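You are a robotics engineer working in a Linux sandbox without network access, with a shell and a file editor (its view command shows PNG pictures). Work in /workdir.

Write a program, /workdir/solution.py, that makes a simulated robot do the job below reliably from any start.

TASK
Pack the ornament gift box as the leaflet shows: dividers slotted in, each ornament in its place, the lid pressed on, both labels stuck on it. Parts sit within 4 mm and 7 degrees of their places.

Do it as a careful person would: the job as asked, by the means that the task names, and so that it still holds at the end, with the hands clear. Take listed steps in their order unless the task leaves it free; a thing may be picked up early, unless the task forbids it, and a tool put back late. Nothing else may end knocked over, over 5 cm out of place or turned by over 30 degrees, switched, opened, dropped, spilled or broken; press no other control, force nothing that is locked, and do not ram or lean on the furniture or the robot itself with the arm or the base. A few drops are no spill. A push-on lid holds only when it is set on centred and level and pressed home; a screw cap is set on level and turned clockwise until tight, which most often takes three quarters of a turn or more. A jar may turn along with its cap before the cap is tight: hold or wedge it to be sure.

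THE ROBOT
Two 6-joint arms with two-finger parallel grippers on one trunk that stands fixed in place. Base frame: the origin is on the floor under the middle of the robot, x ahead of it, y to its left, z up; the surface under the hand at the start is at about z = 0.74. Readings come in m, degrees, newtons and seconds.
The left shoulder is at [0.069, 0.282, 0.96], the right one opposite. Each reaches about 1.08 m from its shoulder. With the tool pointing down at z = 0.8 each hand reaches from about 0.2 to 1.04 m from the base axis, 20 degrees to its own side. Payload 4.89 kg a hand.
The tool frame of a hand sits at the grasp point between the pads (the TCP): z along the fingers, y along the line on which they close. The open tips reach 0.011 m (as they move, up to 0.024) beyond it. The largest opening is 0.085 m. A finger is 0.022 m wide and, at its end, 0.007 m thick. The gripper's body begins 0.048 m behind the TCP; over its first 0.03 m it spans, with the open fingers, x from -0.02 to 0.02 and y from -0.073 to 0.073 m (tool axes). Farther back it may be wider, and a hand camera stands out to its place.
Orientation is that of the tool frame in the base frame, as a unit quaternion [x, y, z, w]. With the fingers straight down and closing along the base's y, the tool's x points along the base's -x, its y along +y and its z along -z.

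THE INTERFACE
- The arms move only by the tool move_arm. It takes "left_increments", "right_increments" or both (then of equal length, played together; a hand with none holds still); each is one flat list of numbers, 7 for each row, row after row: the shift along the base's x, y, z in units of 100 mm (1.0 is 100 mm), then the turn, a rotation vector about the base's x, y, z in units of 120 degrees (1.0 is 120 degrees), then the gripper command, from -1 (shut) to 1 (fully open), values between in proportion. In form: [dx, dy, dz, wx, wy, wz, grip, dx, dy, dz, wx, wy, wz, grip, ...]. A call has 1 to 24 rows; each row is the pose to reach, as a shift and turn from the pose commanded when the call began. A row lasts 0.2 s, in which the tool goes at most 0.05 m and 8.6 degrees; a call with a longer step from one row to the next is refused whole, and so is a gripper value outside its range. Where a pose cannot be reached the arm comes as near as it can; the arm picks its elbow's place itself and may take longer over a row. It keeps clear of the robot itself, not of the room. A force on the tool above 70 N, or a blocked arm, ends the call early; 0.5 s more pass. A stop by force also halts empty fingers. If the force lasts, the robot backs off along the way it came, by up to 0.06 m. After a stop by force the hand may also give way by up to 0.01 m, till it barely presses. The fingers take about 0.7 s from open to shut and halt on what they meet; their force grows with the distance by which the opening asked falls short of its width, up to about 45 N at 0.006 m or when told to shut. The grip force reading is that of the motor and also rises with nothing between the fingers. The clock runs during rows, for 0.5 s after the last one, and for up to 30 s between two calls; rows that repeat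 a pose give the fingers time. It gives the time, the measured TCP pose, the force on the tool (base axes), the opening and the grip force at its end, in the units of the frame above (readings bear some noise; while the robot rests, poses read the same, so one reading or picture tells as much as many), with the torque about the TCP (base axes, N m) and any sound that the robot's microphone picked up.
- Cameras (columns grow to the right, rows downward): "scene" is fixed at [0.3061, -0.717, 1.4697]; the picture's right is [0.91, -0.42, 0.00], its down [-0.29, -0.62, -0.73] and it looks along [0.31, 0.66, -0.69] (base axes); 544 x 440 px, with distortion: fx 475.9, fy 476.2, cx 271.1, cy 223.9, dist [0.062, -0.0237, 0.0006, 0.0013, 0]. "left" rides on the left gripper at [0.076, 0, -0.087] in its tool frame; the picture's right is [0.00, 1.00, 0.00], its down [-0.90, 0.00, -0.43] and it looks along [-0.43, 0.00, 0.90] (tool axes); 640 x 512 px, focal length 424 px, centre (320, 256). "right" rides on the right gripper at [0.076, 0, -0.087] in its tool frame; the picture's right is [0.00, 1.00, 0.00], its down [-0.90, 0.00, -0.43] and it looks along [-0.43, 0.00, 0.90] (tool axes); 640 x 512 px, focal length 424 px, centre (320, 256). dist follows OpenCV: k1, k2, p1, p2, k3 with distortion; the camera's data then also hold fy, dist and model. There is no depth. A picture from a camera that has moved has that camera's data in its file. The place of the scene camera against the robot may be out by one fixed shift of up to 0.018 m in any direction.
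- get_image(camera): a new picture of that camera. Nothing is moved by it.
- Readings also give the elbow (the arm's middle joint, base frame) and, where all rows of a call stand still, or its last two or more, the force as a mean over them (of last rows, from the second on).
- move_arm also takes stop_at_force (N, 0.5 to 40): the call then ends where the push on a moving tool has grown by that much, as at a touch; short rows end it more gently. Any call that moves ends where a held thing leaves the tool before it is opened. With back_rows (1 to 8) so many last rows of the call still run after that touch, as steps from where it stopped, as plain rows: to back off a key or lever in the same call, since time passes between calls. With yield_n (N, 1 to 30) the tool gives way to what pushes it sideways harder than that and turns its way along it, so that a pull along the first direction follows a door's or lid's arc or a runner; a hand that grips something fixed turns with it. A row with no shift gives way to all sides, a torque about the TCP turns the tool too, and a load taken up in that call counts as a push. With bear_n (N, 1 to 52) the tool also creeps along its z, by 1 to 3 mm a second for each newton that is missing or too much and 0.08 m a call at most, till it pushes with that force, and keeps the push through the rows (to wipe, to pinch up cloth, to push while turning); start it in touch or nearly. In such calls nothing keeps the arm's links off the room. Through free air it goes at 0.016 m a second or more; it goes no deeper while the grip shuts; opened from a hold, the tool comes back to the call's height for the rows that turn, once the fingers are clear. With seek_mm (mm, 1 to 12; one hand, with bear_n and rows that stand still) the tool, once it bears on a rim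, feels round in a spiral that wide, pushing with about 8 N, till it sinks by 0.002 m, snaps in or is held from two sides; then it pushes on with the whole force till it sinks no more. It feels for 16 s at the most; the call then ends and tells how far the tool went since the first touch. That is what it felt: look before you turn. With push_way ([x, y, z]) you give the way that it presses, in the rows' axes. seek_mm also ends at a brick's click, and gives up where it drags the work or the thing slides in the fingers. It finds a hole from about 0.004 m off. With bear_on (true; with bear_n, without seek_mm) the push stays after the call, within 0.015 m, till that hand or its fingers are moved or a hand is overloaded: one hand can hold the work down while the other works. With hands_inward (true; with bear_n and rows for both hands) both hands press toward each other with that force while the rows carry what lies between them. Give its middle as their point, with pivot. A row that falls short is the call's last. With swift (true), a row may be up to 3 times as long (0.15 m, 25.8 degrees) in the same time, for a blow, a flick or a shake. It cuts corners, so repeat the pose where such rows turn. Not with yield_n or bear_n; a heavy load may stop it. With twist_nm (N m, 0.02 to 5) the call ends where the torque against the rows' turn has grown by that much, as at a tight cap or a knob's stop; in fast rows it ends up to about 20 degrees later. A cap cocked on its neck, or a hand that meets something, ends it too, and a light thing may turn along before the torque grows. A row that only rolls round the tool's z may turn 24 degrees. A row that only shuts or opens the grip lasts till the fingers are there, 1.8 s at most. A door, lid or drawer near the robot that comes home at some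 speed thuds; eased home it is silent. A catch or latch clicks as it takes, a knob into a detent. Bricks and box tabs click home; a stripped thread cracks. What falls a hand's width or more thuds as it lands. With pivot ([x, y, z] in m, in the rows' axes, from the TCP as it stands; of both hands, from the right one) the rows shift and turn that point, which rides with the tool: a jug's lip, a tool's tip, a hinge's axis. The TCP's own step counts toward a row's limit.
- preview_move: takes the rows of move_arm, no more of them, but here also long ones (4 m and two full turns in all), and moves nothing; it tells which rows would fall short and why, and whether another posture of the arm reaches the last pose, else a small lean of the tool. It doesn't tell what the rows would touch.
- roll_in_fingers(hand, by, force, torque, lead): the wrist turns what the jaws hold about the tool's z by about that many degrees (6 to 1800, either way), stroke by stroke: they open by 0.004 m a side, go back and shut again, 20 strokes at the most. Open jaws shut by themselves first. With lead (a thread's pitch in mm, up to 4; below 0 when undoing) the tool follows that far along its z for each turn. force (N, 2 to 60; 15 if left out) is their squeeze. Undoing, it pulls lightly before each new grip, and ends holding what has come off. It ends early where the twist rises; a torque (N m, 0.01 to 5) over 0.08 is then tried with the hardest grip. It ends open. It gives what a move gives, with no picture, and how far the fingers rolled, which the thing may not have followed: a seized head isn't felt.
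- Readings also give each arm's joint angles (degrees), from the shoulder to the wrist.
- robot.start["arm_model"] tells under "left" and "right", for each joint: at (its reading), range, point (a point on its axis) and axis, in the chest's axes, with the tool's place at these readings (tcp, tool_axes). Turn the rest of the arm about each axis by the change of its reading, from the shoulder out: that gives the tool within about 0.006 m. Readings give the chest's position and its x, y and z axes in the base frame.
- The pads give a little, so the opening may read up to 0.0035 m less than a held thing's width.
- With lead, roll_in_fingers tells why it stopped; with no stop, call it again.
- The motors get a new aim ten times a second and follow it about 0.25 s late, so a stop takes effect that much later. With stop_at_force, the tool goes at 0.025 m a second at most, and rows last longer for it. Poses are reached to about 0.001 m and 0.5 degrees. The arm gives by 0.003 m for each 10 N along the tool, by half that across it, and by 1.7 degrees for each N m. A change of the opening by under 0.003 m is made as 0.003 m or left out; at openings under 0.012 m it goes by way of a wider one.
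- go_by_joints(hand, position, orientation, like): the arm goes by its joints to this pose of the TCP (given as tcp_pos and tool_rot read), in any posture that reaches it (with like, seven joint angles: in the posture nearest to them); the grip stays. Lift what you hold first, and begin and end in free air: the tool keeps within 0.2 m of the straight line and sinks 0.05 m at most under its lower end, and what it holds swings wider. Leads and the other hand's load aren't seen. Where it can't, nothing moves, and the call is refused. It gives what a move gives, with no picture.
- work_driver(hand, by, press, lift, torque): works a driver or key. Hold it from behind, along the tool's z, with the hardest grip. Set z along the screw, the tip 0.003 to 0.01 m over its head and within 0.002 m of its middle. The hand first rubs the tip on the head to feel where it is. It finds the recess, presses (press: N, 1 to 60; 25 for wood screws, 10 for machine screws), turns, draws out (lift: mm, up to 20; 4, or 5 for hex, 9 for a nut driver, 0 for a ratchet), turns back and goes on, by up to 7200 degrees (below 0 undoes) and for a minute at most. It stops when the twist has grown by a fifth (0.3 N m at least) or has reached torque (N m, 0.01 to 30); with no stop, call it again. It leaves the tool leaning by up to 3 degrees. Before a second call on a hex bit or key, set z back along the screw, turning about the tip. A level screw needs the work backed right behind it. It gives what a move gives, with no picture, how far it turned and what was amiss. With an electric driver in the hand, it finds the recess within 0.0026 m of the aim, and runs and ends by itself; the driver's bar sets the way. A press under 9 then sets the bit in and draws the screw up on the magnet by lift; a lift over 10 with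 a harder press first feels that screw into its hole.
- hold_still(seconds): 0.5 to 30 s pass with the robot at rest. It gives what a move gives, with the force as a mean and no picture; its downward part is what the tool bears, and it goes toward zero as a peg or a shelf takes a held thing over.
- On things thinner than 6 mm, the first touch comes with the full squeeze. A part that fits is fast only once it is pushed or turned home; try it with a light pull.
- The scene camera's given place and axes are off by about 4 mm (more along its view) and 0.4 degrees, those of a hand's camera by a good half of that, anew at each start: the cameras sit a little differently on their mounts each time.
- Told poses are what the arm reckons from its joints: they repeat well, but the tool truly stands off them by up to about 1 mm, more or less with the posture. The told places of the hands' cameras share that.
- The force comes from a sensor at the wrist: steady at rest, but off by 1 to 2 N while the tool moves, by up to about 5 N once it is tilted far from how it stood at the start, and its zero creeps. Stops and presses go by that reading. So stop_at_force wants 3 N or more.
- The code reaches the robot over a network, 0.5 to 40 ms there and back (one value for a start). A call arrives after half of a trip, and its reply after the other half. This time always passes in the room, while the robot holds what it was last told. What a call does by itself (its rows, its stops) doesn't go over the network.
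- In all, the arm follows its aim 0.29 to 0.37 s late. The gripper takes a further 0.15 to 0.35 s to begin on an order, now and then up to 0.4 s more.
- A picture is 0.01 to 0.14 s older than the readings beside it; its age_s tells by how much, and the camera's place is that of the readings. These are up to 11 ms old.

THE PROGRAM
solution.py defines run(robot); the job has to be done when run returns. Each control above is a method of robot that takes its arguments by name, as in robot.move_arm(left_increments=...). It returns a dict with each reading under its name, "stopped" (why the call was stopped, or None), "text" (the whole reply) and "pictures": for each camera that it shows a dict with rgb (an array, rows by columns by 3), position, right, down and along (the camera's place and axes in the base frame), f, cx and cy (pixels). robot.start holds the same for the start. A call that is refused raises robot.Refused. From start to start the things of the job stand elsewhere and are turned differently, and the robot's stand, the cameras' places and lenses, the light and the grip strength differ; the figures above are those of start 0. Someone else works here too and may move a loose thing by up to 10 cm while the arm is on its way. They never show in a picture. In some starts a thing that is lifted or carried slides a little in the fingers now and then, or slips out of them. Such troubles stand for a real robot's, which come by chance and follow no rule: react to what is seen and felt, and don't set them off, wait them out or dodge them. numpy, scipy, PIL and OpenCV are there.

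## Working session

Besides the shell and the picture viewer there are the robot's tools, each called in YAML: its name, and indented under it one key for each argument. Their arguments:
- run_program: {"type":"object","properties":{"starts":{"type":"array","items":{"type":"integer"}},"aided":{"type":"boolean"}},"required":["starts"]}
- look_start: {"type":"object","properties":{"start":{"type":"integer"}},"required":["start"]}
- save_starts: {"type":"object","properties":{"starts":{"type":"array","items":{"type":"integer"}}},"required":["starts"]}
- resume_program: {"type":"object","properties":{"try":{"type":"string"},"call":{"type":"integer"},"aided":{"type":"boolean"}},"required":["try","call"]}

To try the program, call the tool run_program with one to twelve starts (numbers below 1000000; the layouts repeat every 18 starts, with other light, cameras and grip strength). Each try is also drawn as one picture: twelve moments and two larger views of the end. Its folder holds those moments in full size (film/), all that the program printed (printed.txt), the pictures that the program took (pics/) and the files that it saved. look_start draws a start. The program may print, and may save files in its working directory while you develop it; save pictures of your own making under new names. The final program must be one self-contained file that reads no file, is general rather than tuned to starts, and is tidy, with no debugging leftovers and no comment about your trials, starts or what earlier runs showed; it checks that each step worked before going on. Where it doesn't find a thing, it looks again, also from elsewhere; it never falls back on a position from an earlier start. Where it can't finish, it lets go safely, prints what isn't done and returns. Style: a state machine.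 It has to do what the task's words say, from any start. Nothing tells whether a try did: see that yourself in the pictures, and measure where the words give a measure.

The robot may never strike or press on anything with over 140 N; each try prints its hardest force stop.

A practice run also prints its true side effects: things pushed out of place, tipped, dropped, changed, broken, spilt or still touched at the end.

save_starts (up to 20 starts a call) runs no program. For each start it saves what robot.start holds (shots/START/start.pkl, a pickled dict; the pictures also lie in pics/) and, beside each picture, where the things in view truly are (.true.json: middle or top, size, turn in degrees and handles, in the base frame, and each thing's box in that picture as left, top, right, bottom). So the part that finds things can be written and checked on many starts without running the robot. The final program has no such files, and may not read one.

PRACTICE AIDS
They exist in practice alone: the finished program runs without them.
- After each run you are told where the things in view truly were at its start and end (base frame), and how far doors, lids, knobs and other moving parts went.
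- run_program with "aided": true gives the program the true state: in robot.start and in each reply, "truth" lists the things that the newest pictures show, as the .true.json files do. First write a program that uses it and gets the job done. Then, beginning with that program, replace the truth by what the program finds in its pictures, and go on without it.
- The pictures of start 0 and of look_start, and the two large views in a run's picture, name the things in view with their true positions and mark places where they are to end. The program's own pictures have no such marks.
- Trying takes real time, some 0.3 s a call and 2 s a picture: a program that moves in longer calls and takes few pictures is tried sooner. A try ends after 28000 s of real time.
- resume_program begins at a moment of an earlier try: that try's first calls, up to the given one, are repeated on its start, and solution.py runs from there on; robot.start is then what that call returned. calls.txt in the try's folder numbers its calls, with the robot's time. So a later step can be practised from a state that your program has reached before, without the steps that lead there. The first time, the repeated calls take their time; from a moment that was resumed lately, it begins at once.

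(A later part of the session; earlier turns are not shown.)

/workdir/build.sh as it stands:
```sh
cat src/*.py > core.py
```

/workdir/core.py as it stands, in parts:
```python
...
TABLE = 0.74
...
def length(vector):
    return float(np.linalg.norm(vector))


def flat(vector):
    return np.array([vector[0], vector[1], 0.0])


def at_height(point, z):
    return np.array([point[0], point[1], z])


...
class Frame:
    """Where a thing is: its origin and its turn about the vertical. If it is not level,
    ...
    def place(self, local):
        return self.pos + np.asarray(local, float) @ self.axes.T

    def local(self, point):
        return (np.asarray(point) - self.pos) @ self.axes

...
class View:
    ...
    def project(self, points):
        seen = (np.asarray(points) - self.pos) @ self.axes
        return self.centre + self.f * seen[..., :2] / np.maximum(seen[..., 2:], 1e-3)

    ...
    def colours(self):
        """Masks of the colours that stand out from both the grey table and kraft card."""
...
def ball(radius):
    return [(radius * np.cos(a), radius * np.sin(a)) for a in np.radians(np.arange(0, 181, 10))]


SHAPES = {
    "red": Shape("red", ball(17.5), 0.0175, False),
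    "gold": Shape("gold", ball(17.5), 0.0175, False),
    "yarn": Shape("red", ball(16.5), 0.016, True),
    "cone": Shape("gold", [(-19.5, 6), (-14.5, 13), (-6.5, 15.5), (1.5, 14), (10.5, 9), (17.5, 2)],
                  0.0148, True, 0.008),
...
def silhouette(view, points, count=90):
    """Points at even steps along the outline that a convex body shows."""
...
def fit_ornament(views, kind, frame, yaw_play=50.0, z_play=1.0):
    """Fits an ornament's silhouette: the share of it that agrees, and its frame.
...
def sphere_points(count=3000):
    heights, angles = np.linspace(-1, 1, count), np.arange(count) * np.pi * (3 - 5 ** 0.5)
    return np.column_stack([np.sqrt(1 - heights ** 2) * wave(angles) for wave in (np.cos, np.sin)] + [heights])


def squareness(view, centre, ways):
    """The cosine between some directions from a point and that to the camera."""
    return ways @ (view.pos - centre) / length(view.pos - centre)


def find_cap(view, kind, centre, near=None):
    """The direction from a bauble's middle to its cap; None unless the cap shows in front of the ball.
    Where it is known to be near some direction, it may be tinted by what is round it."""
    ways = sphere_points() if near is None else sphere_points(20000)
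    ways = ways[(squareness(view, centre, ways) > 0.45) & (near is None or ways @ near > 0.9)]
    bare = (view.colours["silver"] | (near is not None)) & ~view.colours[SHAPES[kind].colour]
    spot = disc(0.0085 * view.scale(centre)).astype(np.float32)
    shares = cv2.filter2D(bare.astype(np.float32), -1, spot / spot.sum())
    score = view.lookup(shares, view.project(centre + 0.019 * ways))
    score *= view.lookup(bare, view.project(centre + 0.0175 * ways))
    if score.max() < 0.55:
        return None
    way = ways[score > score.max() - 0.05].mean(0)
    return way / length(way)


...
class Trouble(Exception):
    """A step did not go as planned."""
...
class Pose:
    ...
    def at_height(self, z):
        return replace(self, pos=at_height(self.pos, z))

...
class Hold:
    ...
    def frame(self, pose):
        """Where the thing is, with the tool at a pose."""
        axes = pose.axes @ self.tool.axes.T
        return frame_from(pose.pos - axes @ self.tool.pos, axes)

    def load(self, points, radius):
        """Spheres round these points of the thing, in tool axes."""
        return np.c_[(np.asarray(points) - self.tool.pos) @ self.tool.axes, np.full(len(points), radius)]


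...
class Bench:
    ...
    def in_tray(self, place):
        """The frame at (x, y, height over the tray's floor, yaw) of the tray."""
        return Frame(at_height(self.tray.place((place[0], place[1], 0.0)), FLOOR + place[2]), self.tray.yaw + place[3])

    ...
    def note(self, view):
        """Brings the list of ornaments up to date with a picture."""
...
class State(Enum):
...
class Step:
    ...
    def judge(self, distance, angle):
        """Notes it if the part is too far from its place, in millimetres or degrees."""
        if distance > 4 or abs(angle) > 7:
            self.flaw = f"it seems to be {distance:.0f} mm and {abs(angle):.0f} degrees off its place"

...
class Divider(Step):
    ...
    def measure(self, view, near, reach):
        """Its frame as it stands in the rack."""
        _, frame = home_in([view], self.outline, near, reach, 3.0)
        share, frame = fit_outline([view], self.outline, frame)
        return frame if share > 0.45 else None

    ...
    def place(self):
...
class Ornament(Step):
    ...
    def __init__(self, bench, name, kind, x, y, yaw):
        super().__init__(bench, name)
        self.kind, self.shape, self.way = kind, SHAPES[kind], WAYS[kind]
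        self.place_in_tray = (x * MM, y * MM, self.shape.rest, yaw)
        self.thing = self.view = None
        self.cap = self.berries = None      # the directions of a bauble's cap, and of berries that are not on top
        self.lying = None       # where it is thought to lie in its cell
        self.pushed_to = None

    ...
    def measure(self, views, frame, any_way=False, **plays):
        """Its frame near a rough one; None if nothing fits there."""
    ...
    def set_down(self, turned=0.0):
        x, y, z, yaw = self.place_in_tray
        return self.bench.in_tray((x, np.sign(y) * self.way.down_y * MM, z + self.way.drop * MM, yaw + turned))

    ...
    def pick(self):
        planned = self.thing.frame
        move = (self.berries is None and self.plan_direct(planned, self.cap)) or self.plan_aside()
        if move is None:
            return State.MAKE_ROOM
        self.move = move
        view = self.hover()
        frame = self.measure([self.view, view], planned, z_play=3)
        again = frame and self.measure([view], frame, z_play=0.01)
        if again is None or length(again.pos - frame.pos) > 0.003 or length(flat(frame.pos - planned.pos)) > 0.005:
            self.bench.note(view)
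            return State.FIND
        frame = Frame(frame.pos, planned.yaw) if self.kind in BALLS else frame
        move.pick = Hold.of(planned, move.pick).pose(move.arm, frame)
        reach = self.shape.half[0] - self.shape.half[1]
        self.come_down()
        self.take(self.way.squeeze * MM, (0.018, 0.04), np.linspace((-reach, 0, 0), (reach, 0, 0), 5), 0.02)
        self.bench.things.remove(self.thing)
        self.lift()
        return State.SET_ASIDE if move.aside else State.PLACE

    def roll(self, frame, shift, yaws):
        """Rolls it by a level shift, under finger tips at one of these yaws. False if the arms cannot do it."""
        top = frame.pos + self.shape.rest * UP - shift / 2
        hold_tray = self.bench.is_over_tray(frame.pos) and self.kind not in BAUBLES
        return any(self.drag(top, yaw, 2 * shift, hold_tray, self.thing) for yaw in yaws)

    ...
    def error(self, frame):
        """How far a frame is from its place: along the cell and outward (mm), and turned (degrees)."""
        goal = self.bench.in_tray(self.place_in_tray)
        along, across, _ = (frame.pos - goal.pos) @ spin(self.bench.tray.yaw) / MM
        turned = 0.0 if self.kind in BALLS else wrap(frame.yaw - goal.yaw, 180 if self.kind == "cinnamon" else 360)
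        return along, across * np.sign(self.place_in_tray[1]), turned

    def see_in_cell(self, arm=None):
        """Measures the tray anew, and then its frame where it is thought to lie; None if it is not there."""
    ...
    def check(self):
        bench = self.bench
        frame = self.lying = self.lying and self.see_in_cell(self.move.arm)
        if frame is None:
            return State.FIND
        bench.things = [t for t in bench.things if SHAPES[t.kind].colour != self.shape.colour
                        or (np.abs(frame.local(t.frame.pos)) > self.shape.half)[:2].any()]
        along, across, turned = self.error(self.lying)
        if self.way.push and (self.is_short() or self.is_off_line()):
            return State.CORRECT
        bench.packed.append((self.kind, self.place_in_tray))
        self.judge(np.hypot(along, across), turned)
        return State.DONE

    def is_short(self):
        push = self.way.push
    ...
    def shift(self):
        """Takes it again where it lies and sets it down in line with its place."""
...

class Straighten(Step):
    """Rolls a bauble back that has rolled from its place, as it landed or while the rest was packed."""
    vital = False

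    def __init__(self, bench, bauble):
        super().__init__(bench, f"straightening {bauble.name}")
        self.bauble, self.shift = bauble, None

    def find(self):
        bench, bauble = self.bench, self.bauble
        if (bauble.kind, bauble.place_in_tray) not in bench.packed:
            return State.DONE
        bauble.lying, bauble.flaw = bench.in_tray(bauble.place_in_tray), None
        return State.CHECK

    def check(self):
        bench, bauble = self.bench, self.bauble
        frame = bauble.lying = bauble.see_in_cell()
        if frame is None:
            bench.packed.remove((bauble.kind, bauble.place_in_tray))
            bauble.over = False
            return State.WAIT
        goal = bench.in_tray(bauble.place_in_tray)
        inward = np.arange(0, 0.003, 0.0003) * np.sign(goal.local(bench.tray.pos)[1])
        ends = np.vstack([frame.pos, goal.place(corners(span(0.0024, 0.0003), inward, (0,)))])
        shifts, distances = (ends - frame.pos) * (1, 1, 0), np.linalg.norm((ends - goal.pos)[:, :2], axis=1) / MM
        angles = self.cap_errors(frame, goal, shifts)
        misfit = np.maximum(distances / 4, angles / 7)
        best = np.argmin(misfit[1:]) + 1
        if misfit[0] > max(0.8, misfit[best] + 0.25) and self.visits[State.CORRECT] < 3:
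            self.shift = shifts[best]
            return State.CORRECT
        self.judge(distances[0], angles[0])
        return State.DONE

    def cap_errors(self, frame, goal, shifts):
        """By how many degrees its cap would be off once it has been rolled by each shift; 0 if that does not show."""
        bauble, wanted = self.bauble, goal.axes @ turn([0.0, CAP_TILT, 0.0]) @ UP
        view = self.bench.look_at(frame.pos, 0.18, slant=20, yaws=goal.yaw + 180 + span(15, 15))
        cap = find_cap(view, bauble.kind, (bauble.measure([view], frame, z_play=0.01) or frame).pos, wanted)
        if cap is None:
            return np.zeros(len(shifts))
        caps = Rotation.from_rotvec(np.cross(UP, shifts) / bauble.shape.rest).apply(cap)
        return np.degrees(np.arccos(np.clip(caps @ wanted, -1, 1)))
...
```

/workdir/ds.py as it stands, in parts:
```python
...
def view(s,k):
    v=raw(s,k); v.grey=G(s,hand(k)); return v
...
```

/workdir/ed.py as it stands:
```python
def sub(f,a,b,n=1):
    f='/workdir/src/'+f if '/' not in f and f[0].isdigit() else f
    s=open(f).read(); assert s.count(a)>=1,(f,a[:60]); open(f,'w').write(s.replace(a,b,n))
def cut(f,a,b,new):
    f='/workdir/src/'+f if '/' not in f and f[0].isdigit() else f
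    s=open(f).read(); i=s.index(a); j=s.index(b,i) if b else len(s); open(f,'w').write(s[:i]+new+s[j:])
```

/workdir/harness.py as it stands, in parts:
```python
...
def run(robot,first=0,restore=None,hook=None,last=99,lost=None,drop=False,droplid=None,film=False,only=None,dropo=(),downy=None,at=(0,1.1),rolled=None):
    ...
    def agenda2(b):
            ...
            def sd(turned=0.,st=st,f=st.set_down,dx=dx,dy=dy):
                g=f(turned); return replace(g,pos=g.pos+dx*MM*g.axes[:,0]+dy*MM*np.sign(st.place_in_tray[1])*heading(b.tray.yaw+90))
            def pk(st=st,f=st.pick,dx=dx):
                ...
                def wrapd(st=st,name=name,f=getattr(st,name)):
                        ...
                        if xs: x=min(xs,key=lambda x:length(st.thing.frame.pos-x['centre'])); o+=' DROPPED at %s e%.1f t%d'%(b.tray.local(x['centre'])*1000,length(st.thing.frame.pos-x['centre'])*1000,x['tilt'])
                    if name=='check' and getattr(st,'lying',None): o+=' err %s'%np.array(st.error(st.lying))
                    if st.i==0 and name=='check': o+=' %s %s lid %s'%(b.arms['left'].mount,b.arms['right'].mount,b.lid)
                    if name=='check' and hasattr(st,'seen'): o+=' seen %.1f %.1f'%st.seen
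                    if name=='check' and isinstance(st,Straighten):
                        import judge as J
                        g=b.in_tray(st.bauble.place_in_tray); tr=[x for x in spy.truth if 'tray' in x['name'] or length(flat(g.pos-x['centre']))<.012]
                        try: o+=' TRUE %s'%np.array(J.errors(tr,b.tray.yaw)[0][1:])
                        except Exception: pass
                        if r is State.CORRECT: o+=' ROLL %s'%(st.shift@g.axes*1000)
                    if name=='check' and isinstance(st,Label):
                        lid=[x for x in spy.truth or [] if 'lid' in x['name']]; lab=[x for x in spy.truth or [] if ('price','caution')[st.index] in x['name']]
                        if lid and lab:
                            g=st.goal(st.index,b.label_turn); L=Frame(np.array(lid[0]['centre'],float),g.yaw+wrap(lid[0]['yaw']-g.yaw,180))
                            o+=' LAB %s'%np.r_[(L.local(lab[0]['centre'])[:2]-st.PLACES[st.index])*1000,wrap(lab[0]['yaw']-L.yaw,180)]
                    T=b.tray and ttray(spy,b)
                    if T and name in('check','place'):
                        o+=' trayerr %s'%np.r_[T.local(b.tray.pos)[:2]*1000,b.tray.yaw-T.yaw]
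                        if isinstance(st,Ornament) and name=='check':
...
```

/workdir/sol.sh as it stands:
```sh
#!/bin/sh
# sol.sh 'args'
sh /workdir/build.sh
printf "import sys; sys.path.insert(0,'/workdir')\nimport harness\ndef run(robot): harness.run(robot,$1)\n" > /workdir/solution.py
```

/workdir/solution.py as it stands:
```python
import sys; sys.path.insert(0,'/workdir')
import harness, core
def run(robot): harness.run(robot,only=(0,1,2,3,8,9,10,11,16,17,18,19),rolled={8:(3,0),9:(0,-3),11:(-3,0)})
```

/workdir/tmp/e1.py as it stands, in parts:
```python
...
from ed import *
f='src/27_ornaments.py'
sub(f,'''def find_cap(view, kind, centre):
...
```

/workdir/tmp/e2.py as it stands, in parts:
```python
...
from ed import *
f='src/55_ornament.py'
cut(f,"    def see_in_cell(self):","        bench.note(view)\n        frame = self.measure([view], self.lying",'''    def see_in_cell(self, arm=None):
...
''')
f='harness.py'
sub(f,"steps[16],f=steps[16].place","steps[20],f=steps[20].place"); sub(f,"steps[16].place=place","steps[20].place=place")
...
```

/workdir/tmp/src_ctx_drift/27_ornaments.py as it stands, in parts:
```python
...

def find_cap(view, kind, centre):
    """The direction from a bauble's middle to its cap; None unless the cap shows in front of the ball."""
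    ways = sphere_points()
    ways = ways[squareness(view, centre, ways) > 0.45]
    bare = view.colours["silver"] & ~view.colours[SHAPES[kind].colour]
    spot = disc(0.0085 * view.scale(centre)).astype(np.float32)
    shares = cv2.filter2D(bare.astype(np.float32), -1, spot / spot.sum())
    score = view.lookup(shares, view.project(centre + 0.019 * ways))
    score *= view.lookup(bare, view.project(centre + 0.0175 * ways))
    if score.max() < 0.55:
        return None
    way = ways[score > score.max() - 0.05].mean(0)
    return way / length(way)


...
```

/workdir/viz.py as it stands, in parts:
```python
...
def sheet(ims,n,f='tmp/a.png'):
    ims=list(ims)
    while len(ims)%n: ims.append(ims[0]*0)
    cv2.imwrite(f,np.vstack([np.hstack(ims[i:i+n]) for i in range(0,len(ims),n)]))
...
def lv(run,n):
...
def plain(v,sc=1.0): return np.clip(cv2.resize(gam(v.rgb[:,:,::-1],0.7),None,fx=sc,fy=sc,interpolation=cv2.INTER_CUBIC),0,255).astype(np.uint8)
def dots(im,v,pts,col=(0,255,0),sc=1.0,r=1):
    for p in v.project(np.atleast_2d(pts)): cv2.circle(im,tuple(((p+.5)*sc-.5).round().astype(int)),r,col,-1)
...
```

View /workdir/tmp/a.png

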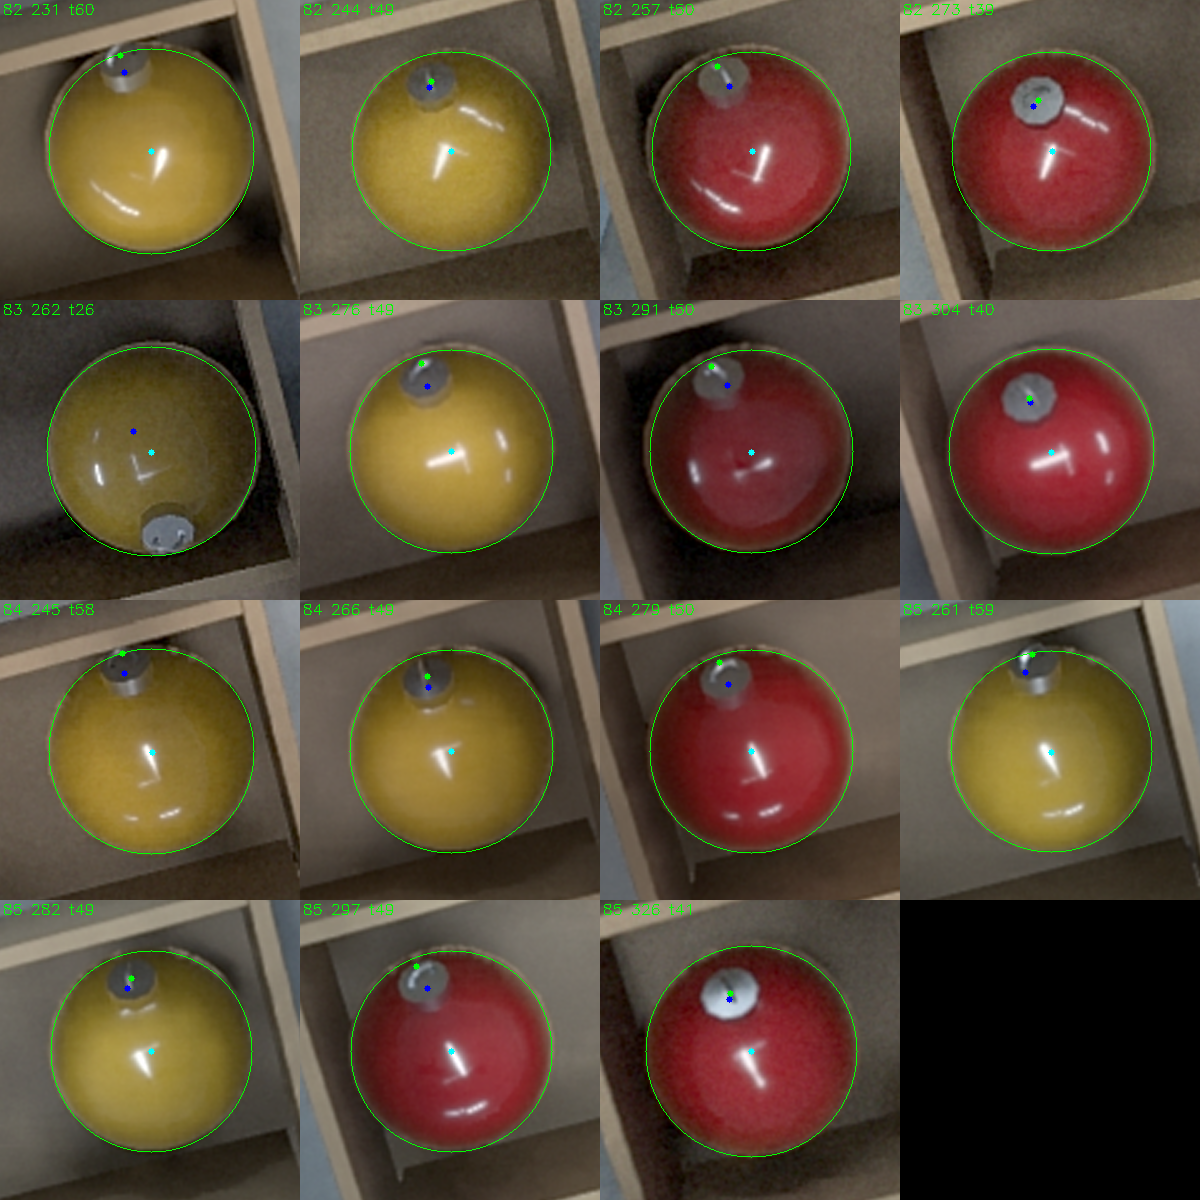

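```bash
cd /workdir && cat judge.py && sed -n '/def viewpoints/,/def note/p' src/40_bench.py && grep -h -A8 'bauble  @' runs/098_*/log.txt | grep 'check>' | cut -c1-140 | head -50
```

```text
import sys,glob,pickle
from core import *
np.set_printoptions(precision=1,suppress=True,linewidth=200)
KIND={'red bauble':'red','gold bauble':'gold','red yarn ball':'yarn','gilded pine cone':'cone','berry sprig':'sprig','cinnamon bundle':'cinnamon'}
GOAL={'red':(84+1.9,61.3),'gold':(84+1.9,-61.3),'yarn':(84,-24.8),'cone':(83.7,24.8),'cinnamon':(0,60.4),'sprig':(0,21.7)}
def errors(truth,yaw=None):
    t=[x for x in truth if 'kraft tray' in x['name']][0]
    T=Frame(np.array(t['centre'],float),t['yaw'] if yaw is None else t['yaw']+wrap(yaw-t['yaw'],180)); out=[]
    for x in truth:
        k=KIND.get(x['name'])
        if not k: continue
        p=T.local(x['centre'])[:2]*1000; g=np.array(GOAL[k]); s=1 if p@g>0 else -1; e=(s*p-g)*[1,np.sign(g[1])]
        a=0 if k in BALLS else wrap(x['yaw']-(90 if k!='cinnamon' else 0)-T.yaw-(0 if s>0 else 180),180 if k=='cinnamon' else 360)
        out.append((k,*e,a,x.get('tilt')))
    return out
if __name__=='__main__':
    A={}
    for r in sys.argv[1:]:
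        for d in sorted(glob.glob('runs/%03d_*'%int(r)),key=lambda d:int(d.split('start')[1])):
            vs=[pickle.load(open(f,'rb')) for f in sorted(glob.glob(d+'/v*.pkl'))[-3:]]
            if 'label' not in vs[-1]['tag'][0]: print(d,'unfinished'); continue
            E=errors(vs[-1]['truth'],vs[-1]['tray'][1]); bad=[]
            for k,x,y,a,t in E:
                A.setdefault(k,[]).append((x,y,a,t))
                if np.hypot(x,y)>3.2 or abs(a)>5 or abs(t-{'red':50,'gold':50,'cone':90,'yarn':t}.get(k,0))>5: bad.append('%s(%.1f,%.1f a%.0f t%d)'%(k,x,y,a,t))
            print(d[5:],len(E),*bad)
    for k,v in A.items():
        v=np.array(v); print(k,len(v),'mean',v.mean(0),'sd',v.std(0),'max',np.hypot(v[:,0],v[:,1]).max().round(1))
    def viewpoints(self, arm, point, distance, slant=0.0, yaws=None):
        """Free poses from which an arm sees a point; first those that look down at it with that slant."""
        blocks = np.vstack([self.room(arm), self.clutter()])
        yaws = arm.outward(point) + span(150, 30) if yaws is None else yaws
        choices = [(abs(25 + pitch - slant) + 0.06 * abs(yaw - arm.pose.yaw), yaw, pitch)
                   for yaw in yaws for pitch in (-22, -10, 0, 12, 25, 38)]
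        for _, yaw, pitch in sorted(choices):
            pose = arm.unwound(aimed(point, yaw, distance, pitch * heading(yaw)))
            if self.is_free(arm, [pose], OPEN, blocks):
                yield pose

    def look_at(self, point, distance=0.22, arm=None, **options):
        """A close picture of a point, taken with an empty hand."""
        for arm in [arm] if arm else self.nearer_first(point):
            for pose in self.viewpoints(arm, point, distance, **options):
                if self.route(arm, pose, self.room(arm)):
                    self.travel(arm, pose, opening=OPEN, rest=2)
                    return arm.look()
        raise Trouble("no arm can look there")

    def look_round(self, point, turned=0.0):
        """Slanting pictures of a point from four sides, as far as the arms can go."""
        arm, views = self.nearer_first(point)[0], []
        for yaw in arm.outward(point) + wrap(turned, 90) / 2 + np.array([-135, -45, 45, 135]):
            with suppress(Trouble):
                views.append(self.look_at(point, 0.32, arm, slant=28, yaws=yaw + span(30, 15)))
        return views

    def survey(self):
        """Pictures of the whole table from high up, each time from somewhat other places."""
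        shift = 0.05 * heading(140 * self.surveys) * (self.surveys > 0)
        views = {name: [] for name in self.arms}
        for arm in (self.arm, self.arm.partner):
            if self.rack:
                self.travel(arm, arm.park, arm.partner.pose)
            arm.go(arm.pose.at_height(max(arm.pose.pos[2], 1.08)), opening=0.0 if self.surveys % 2 else OPEN)
        for (name, x, y), (next_name, *_) in zip(self.SURVEY, self.SURVEY[1:] + self.SURVEY[1:2]):
            arm, target = self.arms[name], (x, y, TABLE) + shift * (1, 0.4, 0)
            poses = [aimed(target, 0.0, 0.48, (lean, 0.0, 0.0)) for lean in range(-20, 20, 4)]
            arm.go(next(pose for pose in poses if arm.joints(pose.raised(0.01))), rest=2)
            views[name].append(arm.look())
            if name != next_name:
                arm.go(arm.park)
        for name, arm in self.arms.items():
            arm.grey = table_grey(views[name]) if arm.grey is None else arm.grey
            for view in views[name]:
                view.grey = arm.grey
        self.views = views["right"] + views["left"]
        self.surveys += 1

    def is_on_table(self, pos, view):
        """Not if what is seen there is printed on the leaflet or off the table."""
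        sight = np.c_[np.linspace(view.pos, pos, 40), np.zeros(40)]
        return (clearance(self.leaflet_block()[None], sight) > 0 and pos[1] < self.left_wall
                and -0.62 < self.leaflet.local(pos)[0] < 0.2)

    def is_ornament(self, thing, view):
        """Not if it is the lid's bow or already packed."""
        pos = thing.frame.pos
        taken = [self.in_tray(place).pos for _, place in self.packed]
        taken += [view.on_level(view.project(self.lid.pos + 0.012 * UP), pos[2])] if self.lid else []
        return self.is_on_table(pos, view) and all(length(flat(pos - p)) > 0.02 for p in taken)

    def note(self, view):
   check>done @254 cpu 0 err [ 0.2 -0.   0. ] seen 0.2 0.0 trayerr [ 0.4 -0.  -0.2] TRUE [ 2.2 -0.2  0. ] tilt 50
   check>done @273 cpu 0 err [-0.4 -0.9  0. ] seen 1.0 0.0 trayerr [ 0.3 -0.1 -0.1] TRUE [-1.1 -1.1  0. ] tilt 50
   check>done @291 cpu 0 err [-0.5 -1.7  0. ] seen 1.7 0.0 trayerr [-0.2 -0.4 -0.1] TRUE [ 1.7 -1.2  0. ] tilt 50
   check>done @309 cpu 0 err [-0.6 -0.6  0. ] seen 0.9 0.0 trayerr [ 0.2 -0.2 -0.1] TRUE [-1.7 -1.2  0. ] tilt 50
   check>done @245 cpu 0 err [-0.5 -1.7  0. ] seen 1.8 0.0 trayerr [-0.8 -0.2  0.1] TRUE [ 1.8 -1.8  0. ] tilt 50
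   check>done @263 cpu 0 err [0.4 0.3 0. ] seen 0.5 0.0 trayerr [ 0.5 -0.2  0.1] TRUE [-0.8 -0.8  0. ] tilt 50
   check>done @282 cpu 0 err [ 1.3 -0.5  0. ] seen 1.4 0.0 trayerr [-0.9 -0.2  0.2] TRUE [ 3.7 -0.8  0. ] tilt 49
   check>done @303 cpu 0 err [-0.6 -1.5  0. ] seen 1.6 0.0 trayerr [-0.1  0.8 -0.2] TRUE [-1.7 -1.8  0. ] tilt 48
   check>done @250 cpu 0 err [-0.7 -1.1  0. ] seen 1.3 0.0 trayerr [-0.6 -1.2  0.7] TRUE [ 1.5 -0.9  0. ] tilt 49
   check>done @268 cpu 0 err [-0.1 -0.9  0. ] seen 0.9 0.0 trayerr [-0.2 -0.6  0.7] TRUE [-2.4 -2.   0. ] tilt 48
   check>done @286 cpu 0 err [-0.7 -1.   0. ] seen 1.2 0.0 trayerr [-0.2 -1.3  0.7] TRUE [ 0.9 -1.1  0. ] tilt 50
   check>done @328 cpu 0 err [ 0.6 -1.9  0. ] seen 2.0 0.0 trayerr [0.5 0.1 0.5] TRUE [-0.9 -1.1  0. ] tilt 45
   check>done @253 cpu 0 err [-1.3 -0.7  0. ] seen 1.4 0.0 trayerr [-0.9 -0.3  0.1] TRUE [ 0.7 -1.2  0. ] tilt 49
   check>done @272 cpu 0 err [-0.8 -0.6  0. ] seen 1.0 0.0 trayerr [-0.4 -0.2  0.1] TRUE [-2.6 -0.1  0. ] tilt 50
   check>done @290 cpu 0 err [-1.5 -0.6  0. ] seen 1.6 0.0 trayerr [-0.7 -0.3  0.1] TRUE [ 0.2 -0.   0. ] tilt 50
   check>done @308 cpu 0 err [-0.3 -0.3  0. ] seen 0.4 0.0 trayerr [-0.7  0.   0.1] TRUE [-2.1 -1.2  0. ] tilt 49
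   check>done @253 cpu 0 err [-0.8 -0.2  0. ] seen 0.8 0.0 trayerr [0.3 0.8 0. ] TRUE [ 0.8 -1.5  0. ] tilt 49
   check>done @272 cpu 1 err [ 1.7 -1.9  0. ] seen 2.5 0.0 trayerr [ 0.4  0.3 -0. ] TRUE [-0.8 -1.5  0. ] tilt 49
   check>done @290 cpu 1 err [ 0.6 -1.3  0. ] seen 1.5 0.0 trayerr [0.4 0.6 0.1] TRUE [ 2.2 -0.7  0. ] tilt 50
   check>done @308 cpu 1 err [ 0.6 -0.2  0. ] seen 0.6 0.0 trayerr [0.3 0.5 0.1] TRUE [-1.4 -1.4  0. ] tilt 50
   check>done @253 cpu 0 err [ 0.8 -1.6  0. ] seen 1.8 0.0 trayerr [ 1.   0.3 -0.1] TRUE [ 2.  -1.3  0. ] tilt 50
   check>done @271 cpu 0 err [ 0.2 -0.4  0. ] seen 0.4 0.0 trayerr [ 1.1  0.4 -0.1] TRUE [-0.8  0.3  0. ] tilt 49
   check>done @289 cpu 0 err [ 0.2 -1.2  0. ] seen 1.2 0.0 trayerr [ 0.9  0.  -0.1] TRUE [ 2.2 -1.3  0. ] tilt 50
   check>done @307 cpu 0 err [ 0.7 -0.7  0. ] seen 1.0 0.0 trayerr [ 0.8  0.4 -0.1] TRUE [-0.8 -1.5  0. ] tilt 49
   check>done @243 cpu 0 err [-0.2 -0.7  0. ] seen 0.7 0.0 trayerr [-0.2 -1.1 -0.4] TRUE [0.8 0.9 0. ] tilt 50
   check>done @261 cpu 0 err [-1. -1.  0.] seen 1.4 0.0 trayerr [-0.4 -1.1 -0.4] TRUE [-2.4 -1.4  0. ] tilt 48
   check>done @279 cpu 0 err [-0.4 -1.   0. ] seen 1.1 0.0 trayerr [-0.2 -1.2 -0.4] TRUE [ 1.8 -2.5  0. ] tilt 49
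   check>done @297 cpu 0 err [ 0.9 -1.6  0. ] seen 1.8 0.0 trayerr [-0.2 -1.2 -0.4] TRUE [-1.6 -1.5  0. ] tilt 49
   check>done @264 cpu 0 err [-1.  -1.1  0. ] seen 1.5 0.0 trayerr [-0.4  1.2 -0.5] TRUE [ 0.7 -1.3  0. ] tilt 51
   check>done @283 cpu 0 err [ 0.5 -0.   0. ] seen 0.5 0.0 trayerr [-0.4  1.1 -0.5] TRUE [-1.7 -0.3  0. ] tilt 50
   check>done @301 cpu 0 err [-0.6 -0.3  0. ] seen 0.7 0.0 trayerr [-0.4  1.4 -0.4] TRUE [ 1.7 -1.3  0. ] tilt 50
   check>done @319 cpu 0 err [-0.1 -1.   0. ] seen 1.0 0.0 trayerr [ 0.   1.  -0.5] TRUE [-1.7 -1.3  0. ] tilt 51
   check>done @256 cpu 0 err [ 1.4 -0.6  0. ] seen 1.6 0.0 trayerr [ 1.1  0.5 -0.1] TRUE [ 2.8 -1.5  0. ] tilt 47
   check>done @275 cpu 0 err [ 1.4 -0.2  0. ] seen 1.4 0.0 trayerr [ 1.1 -0.1 -0.1] TRUE [-0.7  0.3  0. ] tilt 50
   check>done @293 cpu 0 err [ 1.6 -1.6  0. ] seen 2.3 0.0 trayerr [ 0.9  0.3 -0.1] TRUE [ 3.2 -1.7  0. ] tilt 48
   check>done @313 cpu 0 err [ 1.9 -0.5  0. ] seen 1.9 0.0 trayerr [ 1.4 -0.  -0. ] TRUE [-0.3 -0.4  0. ] tilt 48
   check>done @265 cpu 0 err [ 0.6 -1.   0. ] seen 1.2 0.0 trayerr [ 1.2  0.6 -0.5] TRUE [1.6 0.3 0. ] tilt 48
   check>done @284 cpu 0 err [ 0.4 -1.4  0. ] seen 1.5 0.0 trayerr [ 0.7 -0.6 -0.5] TRUE [-0.6 -0.8  0. ] tilt 49
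   check>done @302 cpu 0 err [-1.2 -2.1  0. ] seen 2.4 0.0 trayerr [ 0.5 -0.8 -0.5] TRUE [ 0.9 -2.7  0. ] tilt 49
   check>done @320 cpu 0 err [-0.8  0.1  0. ] seen 0.8 0.0 trayerr [ 0.5 -0.6 -0.5] TRUE [-3.  -0.8  0. ] tilt 50
```

```bash
cd /workdir && grep -A22 '^#8' runs/099_start83/log.txt | cut -c1-170; awk '$1>=170 && $1<=200 || /^--/ && f {print; f=1} $1>200 && $1!="--" {exit}' runs/099_start83/moves.txt | cut -c1-150; python3 - <<'E'
import sys; sys.path.insert(0,'/workdir')
from viz import *
for f in sorted(glob.glob('runs/099_start83/v*.pkl')):
    n=int(f[-8:-4])
    if 140<n<203:
        d=pickle.load(open(f,'rb'))
        print(n,d['tag'],[(np.round(x['centre'],4).tolist(),x['tilt'],x['yaw']) for x in d['truth'] if x['name']=='gold bauble'])
E
```

```text
#8 the first gold bauble  @163 t=331
   find>pick @166 cpu 0
   pick>set_aside @174 cpu 2 left lean 0 yaw 0 open 51 w 34.7 ASIDE
   set_aside>find @179 cpu 0
   find>pick @183 cpu 0
   pick>place @192 cpu 0 right lean 40 yaw 153 open 51 w 34.7 
   place>check @199 cpu 0 trayerr [ 1.1 -0.1 -0. ]
   check>done @201 cpu 0 err [-8.2 -1.   0. ] seen 8.3 0.0 trayerr [ 0.6 -0.   0. ] TRUE [-8.8 -1.7  0. ] tilt 26
#9 the second gold bauble  @201 t=415
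   find>pick @204 cpu 0
   pick>place @212 cpu 0 left lean 48 yaw -14 open 51 w 34.7 
   place>check @219 cpu 0 trayerr [0.4 0.8 0.3]
   check>done @221 cpu 0 err [ 1.6 -4.7  0. ] seen 5.0 0.0 trayerr [0.6 0.9 0.2] TRUE [ 0.  -4.4  0. ] tilt 49
#10 the first red bauble  @221 t=454
   find>pick @223 cpu 0
   pick>place @232 cpu 0 left lean 49 yaw -30 open 51 w 34.7 
   place>check @238 cpu 0 trayerr [0.5 0.1 0.3]
   check>done @240 cpu 0 err [-1.  -1.8  0. ] seen 2.1 0.0 trayerr [0.5 0.3 0.2] TRUE [ 0.8 -1.7  0. ] tilt 50
#11 the second red bauble  @240 t=488
   find>pick @242 cpu 0
   pick>place @250 cpu 0 left lean 39 yaw -29 open 51 w 34.7 
   place>check @256 cpu 0 trayerr [0.1 1.  0.2]
   check>done @258 cpu 0 err [ 4.5 -1.2  0. ] seen 4.7 0.0 trayerr [0.1 0.7 0.2] TRUE [ 3.2 -1.   0. ] tilt 40
170 l t344 [354.5 319.5 810.6] F [-0.6  0.7 -0.3] T [-120. -100.   10.] w 51.1 rows 1 stop None 
171 l t347 [354.1 319.4 776.6] F [-0.9  0.7  0.3] T [-100. -140.    0.] w 51.1 rows 9 stop 6 
172 l t353 [354.1 319.4 776.6] F [-0.9  0.5  0.1] T [ -90. -140.    0.] w 34.7 rows 2 stop None 
173 l t354 [354.1 319.4 776.6] F [-1.   0.6  0.2] T [-110. -140.    0.] w 34.7 rows 2 stop None 
174 l t356 [353.9 319.4 836.5] F [-0.1 -0.1 -0.9] T [ 10. -20.   0.] w 34.7 rows 6 stop None 
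-- the first gold bauble set_aside
175 l t361 [ 346.9 -101.6  880. ] F [ 0.4  0.8 -0.7] T [-100.   70.   10.] w 34.7 rows 22 stop None 
176 l t363 [ 345.  -221.7  809.6] F [ 0.2  0.3 -0.6] T [-20.  40.  10.] w 34.7 rows 9 stop None 
177 l t366 [ 345.3 -221.6  775.5] F [ 0.   0.2 -0.6] T [ 0. 20.  0.] w 34.7 rows 9 stop 4 stopped in row 9 (left hand): the force on the tool changed 
178 l t367 [ 345.3 -221.6  775.5] F [-0.1  0.3 -0.6] T [-20.   0.   0.] w 41.3 rows 2 stop None 
179 l t369 [ 360.  -227.4  822.1] F [-0.4  0.7 -1.3] T [-60. -20. -10.] w 41.3 rows 5 stop None 
-- the first gold bauble find
180 l t374 [ 389.5  201.  1027.9] F [ 0.   0.2 -0.5] T [-10. -10. -10.] w 41.3 rows 22 stop None 
181 l t376 [ 400.5  350.5 1080.3] F [-0.7 -0.6 -0.5] T [  90. -100.  -10.] w 41.3 rows 9 stop None 
182 r t380 [ 363.6 -218.   867.9] F [-1.3  1.9 -1.4] T [-280. -110.  130.] w 84.7 rows 12 stop None 
-- the first gold bauble pick
184 r t386 [ 304.2 -193.6  846.3] F [ 1.3 -1.   0.9] T [200. 230.  70.] w 84.7 rows 22 stop None 
185 r t387 [ 303.3 -194.4  811.6] F [1.3 1.1 0.8] T [-30. 230. -90.] w 84.7 rows 3 stop None 
187 r t388 [ 303.8 -193.9  811.6] F [1.3 0.3 1. ] T [ 60. 240. -40.] w 50.8 rows 2 stop None 
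188 r t389 [ 312.2 -199.9  795.1] F [1.8 0.  1.5] T [110. 340. -50.] w 50.8 rows 1 stop None 
189 r t392 [ 330.4 -212.2  767.9] F [1.6 0.5 1. ] T [ 20. 290. -50.] w 50.8 rows 9 stop 6 
190 r t398 [ 330.3 -212.2  767.9] F [1.6 0.6 1. ] T [ 10. 290. -60.] w 34.7 rows 2 stop None 
191 r t399 [ 330.4 -212.2  767.9] F [1.6 0.3 1.1] T [ 50. 290. -40.] w 34.7 rows 2 stop None 
192 r t401 [ 298.7 -190.8  813.6] F [1.9 0.9 1.1] T [ -30.  310. -120.] w 34.7 rows 6 stop None 
-- the first gold bauble place
193 r t406 [337.2 -11.1 880.1] F [ 0.   0.4 -0.6] T [-70.   0.  50.] w 34.7 rows 22 stop None 
194 r t407 [341.4   6.  860. ] F [ 0.2  0.9 -1.2] T [-130.   20.   30.] w 34.7 rows 5 stop None 
196 r t408 [341.2   6.  828.5] F [ 0.4  0.5 -0.7] T [-90.  60.  40.] w 34.7 rows 1 stop None 
197 r t410 [341.5   5.9 807.7] F [ 0.6  0.6 -0.3] T [-120.   70.   40.] w 34.7 rows 6 stop 4 
198 r t411 [341.4   5.9 807.8] F [ 0.5  0.7 -0.3] T [-130.   70.   40.] w 36.7 rows 2 stop None 
199 r t413 [341.2   6.  823.8] F [ 0.8  1.2 -1.9] T [-190.  110.   10.] w 36.7 rows 3 stop None 
-- the first gold bauble check
200 r t415 [387.4 -17.3 902. ] F [-2.2  1.3 -2.3] T [-200. -190.   80.] w 85.1 rows 8 stop None 
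-- the second gold bauble find
147 ('the second short divider', 'place') [([0.514, 0.446, 0.76], 0, -75.0), ([0.353, 0.32, 0.76], 0, 82.0)]
157 ('the second short divider', 'check') [([0.514, 0.446, 0.76], 0, -75.0), ([0.353, 0.32, 0.76], 0, 82.0)]
166 ('the first gold bauble', 'find') [([0.514, 0.446, 0.76], 0, -75.0), ([0.353, 0.32, 0.76], 0, 82.0)]
168 ('the first gold bauble', 'pick') [([0.514, 0.446, 0.76], 0, -75.0), ([0.353, 0.32, 0.76], 0, 82.0)]
183 ('the first gold bauble', 'find') [([0.514, 0.446, 0.76], 0, -75.0), ([0.342, -0.22, 0.76], 18, -119.0)]
186 ('the first gold bauble', 'pick') [([0.514, 0.446, 0.76], 0, -75.0), ([0.342, -0.22, 0.76], 18, -119.0)]
195 ('the first gold bauble', 'place') [([0.514, 0.446, 0.76], 0, -75.0), ([0.336, 0.006, 0.846], 58, 84.0)]
201 ('the first gold bauble', 'check') [([0.514, 0.446, 0.76], 0, -75.0), ([0.354, 0.004, 0.764], 26, 85.0)]
```

```bash
cd /workdir && grep -A12 '^#11' runs/099_start84/log.txt | cut -c1-170; cat > tmp/c4.py <<'E'
import sys; sys.path.insert(0,'/workdir')
from viz import *
R='runs/099_start84'
a,b=lv(R,203),lv(R,205)
for x in a.truth:
    if 'lid' in x['name'] or x['name']=='red bauble': print(x['name'],x['centre'],x['tilt'],x['size'] if 'size' in x else '')
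x=min([x for x in a.truth if x['name']=='red bauble'],key=lambda x:length(a.project(np.array(x['centre']))-a.centre))
c=at_height(x['centre'],TABLE+.0195)
s,f=fit_ornament([a],'red',Frame(c,0.),z_play=.3); print(s,f.pos*1000)
s,g=fit_ornament([a,b],'red',f,z_play=3); print(s,g.pos*1000)
s,h=fit_ornament([b],'red',g,z_play=.01); print(s,h.pos*1000)
ims=[]
for v,fr in((a,f),(b,g)):
    im=plain(v); im[v.colours['red']&(np.indices(im.shape[:2]).sum(0)%4==0)]=(255,255,255)
    dots(im,v,silhouette(v,fr.place(SHAPES['red'].points))); ims.append(im)
sheet(ims,2)
E
python3 tmp/c4.py
```

```text
#11 the second red bauble  @201 t=385
   find>pick @203 cpu 0
   pick>find @205 cpu 1 left lean 38 yaw -14 open 51 w 85.2 
   find>pick @207 cpu 0
   pick>find @209 cpu 1 left lean 38 yaw -14 open 51 w 85.2 
   find>pick @211 cpu 0
   pick>find @213 cpu 1 left lean 39 yaw -14 open 51 w 85.2 
   find>pick @215 cpu 0
   pick>find @217 cpu 1 left lean 39 yaw -14 open 51 w 85.2 
   find>pick @219 cpu 0
   pick>find @221 cpu 1 left lean 38 yaw -14 open 51 w 85.2 
   find>pick @223 cpu 0
   pick>find @225 cpu 1 left lean 39 yaw -14 open 51 w 85.2 
red bauble [0.799, 0.216, 0.764] 0 [0.035, 0.035, 0.04]
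red bauble [0.505, 0.021, 0.763] 50 [0.035, 0.035, 0.04]
0.9255474452554744 [799.021 215.951 759.483]
0.7892541189838487 [799.147 216.175 762.851]
0.6540308191403081 [802.853 215.31  762.851]
```

View /workdir/tmp/a.png

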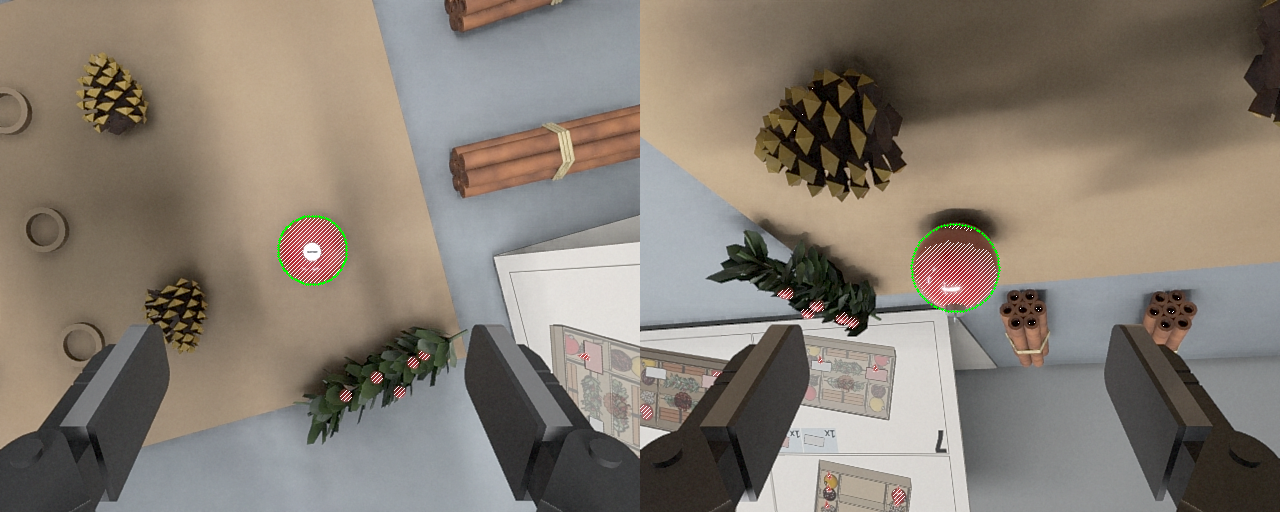

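```bash
cd /workdir && cat > tmp/e9.py <<'E'
import sys; sys.path.insert(0,'/workdir')
from ed import *
f='src/55_ornament.py'
sub(f,'''        frame = self.measure([self.view, view], planned, z_play=3)
        again = frame and self.measure([view], frame, z_play=0.01)
        if again is None or length(again.pos - frame.pos) > 0.003 or length(flat(frame.pos - planned.pos)) > 0.005:
            self.bench.note(view)
            return State.FIND
''','''        frame = self.measure([self.view, view], planned, z_play=3) or planned
        again = self.measure([view], frame, z_play=0.01)
        moved = again is None or length(again.pos - frame.pos) > 0.003 or length(flat(frame.pos - planned.pos)) > 0.005
        if moved and (self.doubted is None or length(planned.pos - self.doubted) > 0.002):
            self.doubted = planned.pos
            self.bench.note(view)
            return State.FIND
''')
sub(f,'''        self.lying = None       # where it is thought to lie in its cell
''','''        self.doubted = None     # a place that the slanting look did not confirm, so it is looked at from above again
        self.lying = None       # where it is thought to lie in its cell
        self.home = None        # the point of the tray to which it belongs, as it has been set down
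''')
sub(f,'''        self.judge(np.hypot(along, across), turned)
        return State.DONE

    def is_short''','''        self.home = bench.tray.local((frame if np.hypot(along, across) < 3.5 else self.set_down()).pos)
        self.judge(np.hypot(along, across), turned)
        return State.DONE

    def is_short''')
s=open(f).read()
s=s[:s.index('class Straighten')]+'''class Straighten(Step):
    """Rolls a bauble back that has rolled away, as it landed or while the rest was packed."""
    vital = False

    def __init__(self, bench, bauble):
        super().__init__(bench, f"straightening {bauble.name}")
        self.bauble = bauble

    def find(self):
        bench, bauble = self.bench, self.bauble
        if (bauble.kind, bauble.place_in_tray) not in bench.packed:
            return State.DONE
        bauble.lying, bauble.flaw = bench.in_tray(bauble.place_in_tray), None
        return State.CHECK

    def way_back(self):
        return flat(self.bench.tray.place(self.bauble.home) - self.bauble.lying.pos)

    def check(self):
        bench, bauble = self.bench, self.bauble
        bauble.lying = bauble.lying and bauble.see_in_cell(bauble.move.arm)
        if bauble.lying is None:
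            bench.packed.remove((bauble.kind, bauble.place_in_tray))
            bauble.over = False
            return State.WAIT
        distance = length(bauble.error(bauble.lying))
        if (length(self.way_back()) > 0.0025 or distance > 4) and self.visits[State.CORRECT] < 3:
            return State.CORRECT
        self.judge(distance, 0.0)
        return State.DONE

    def correct(self):
        if not self.bauble.roll(self.bauble.lying, self.way_back(), [self.bench.tray.yaw + 90]):
            raise Trouble("no arm can roll it")
        return State.CHECK
'''
open(f,'w').write(s)
f='src/27_ornaments.py'
sub(f,'''def find_cap(view, kind, centre, near=None):
    """The direction from a bauble's middle to its cap; None unless the cap shows in front of the ball.
    Where it is known to be near some direction, it may be tinted by what is round it."""
    ways = sphere_points() if near is None else sphere_points(20000)
    ways = ways[(squareness(view, centre, ways) > 0.45) & (near is None or ways @ near > 0.9)]
    bare = (view.colours["silver"] | (near is not None)) & ~view.colours[SHAPES[kind].colour]
''','''def find_cap(view, kind, centre):
    """The direction from a bauble's middle to its cap; None unless the cap shows in front of the ball."""
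    ways = sphere_points()
    ways = ways[squareness(view, centre, ways) > 0.45]
    bare = view.colours["silver"] & ~view.colours[SHAPES[kind].colour]
''')
sub('harness.py',"o+=' ROLL %s'%(st.shift@g.axes*1000)","o+=' ROLL'")
sub('harness.py',"                        except Exception: pass\n","                        except Exception: pass\n                        if st.bauble.lying: o+=' back %s'%(st.way_back()@g.axes*1000)\n")
E
python3 tmp/e9.py && diff <(sed -n '/^def find_cap/,/^def find_low/p' tmp/src_ctx_drift/27_ornaments.py) <(sed -n '/^def find_cap/,/^def find_low/p' src/27_ornaments.py); sh sol.sh "only=(0,1,2,3,8,9,10,11,12,13,16,17,18,19),rolled={9:(0,-3.5),11:(-4,0)}"; awk 'length>120' core.py; cat src/30_arm.py | sed -n '/def wipe/,/def /p'
```

```text
    def wipe(self, stroke, force):
        """Goes sideways by a stroke, pressing down with that force, and lifts off."""
        self.follow(self.pose.shifted(stroke), step=max(0.002, length(stroke) / 20), bear_n=force, push_way=[0, 0, -1])
        self.follow(self.pose.raised(0.05), step=0.012, rest=2)
        self.pose = self.actual

    def grip(self, opening):
```

```bash
cd /workdir && python3 - <<'E'
from ed import *
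sub('harness.py',"g=f(turned); return replace(g,pos=","g=f(turned); return g if S['tag'][1]=='check' else replace(g,pos=")
E
sh sol.sh "only=(0,1,2,3,8,9,10,11,12,13,16,17,18,19),rolled={9:(0,-3.5),11:(-4.5,0)}"; cat solution.py
```

```text
import sys; sys.path.insert(0,'/workdir')
import harness
def run(robot): harness.run(robot,only=(0,1,2,3,8,9,10,11,12,13,16,17,18,19),rolled={9:(0,-3.5),11:(-4.5,0)})
```

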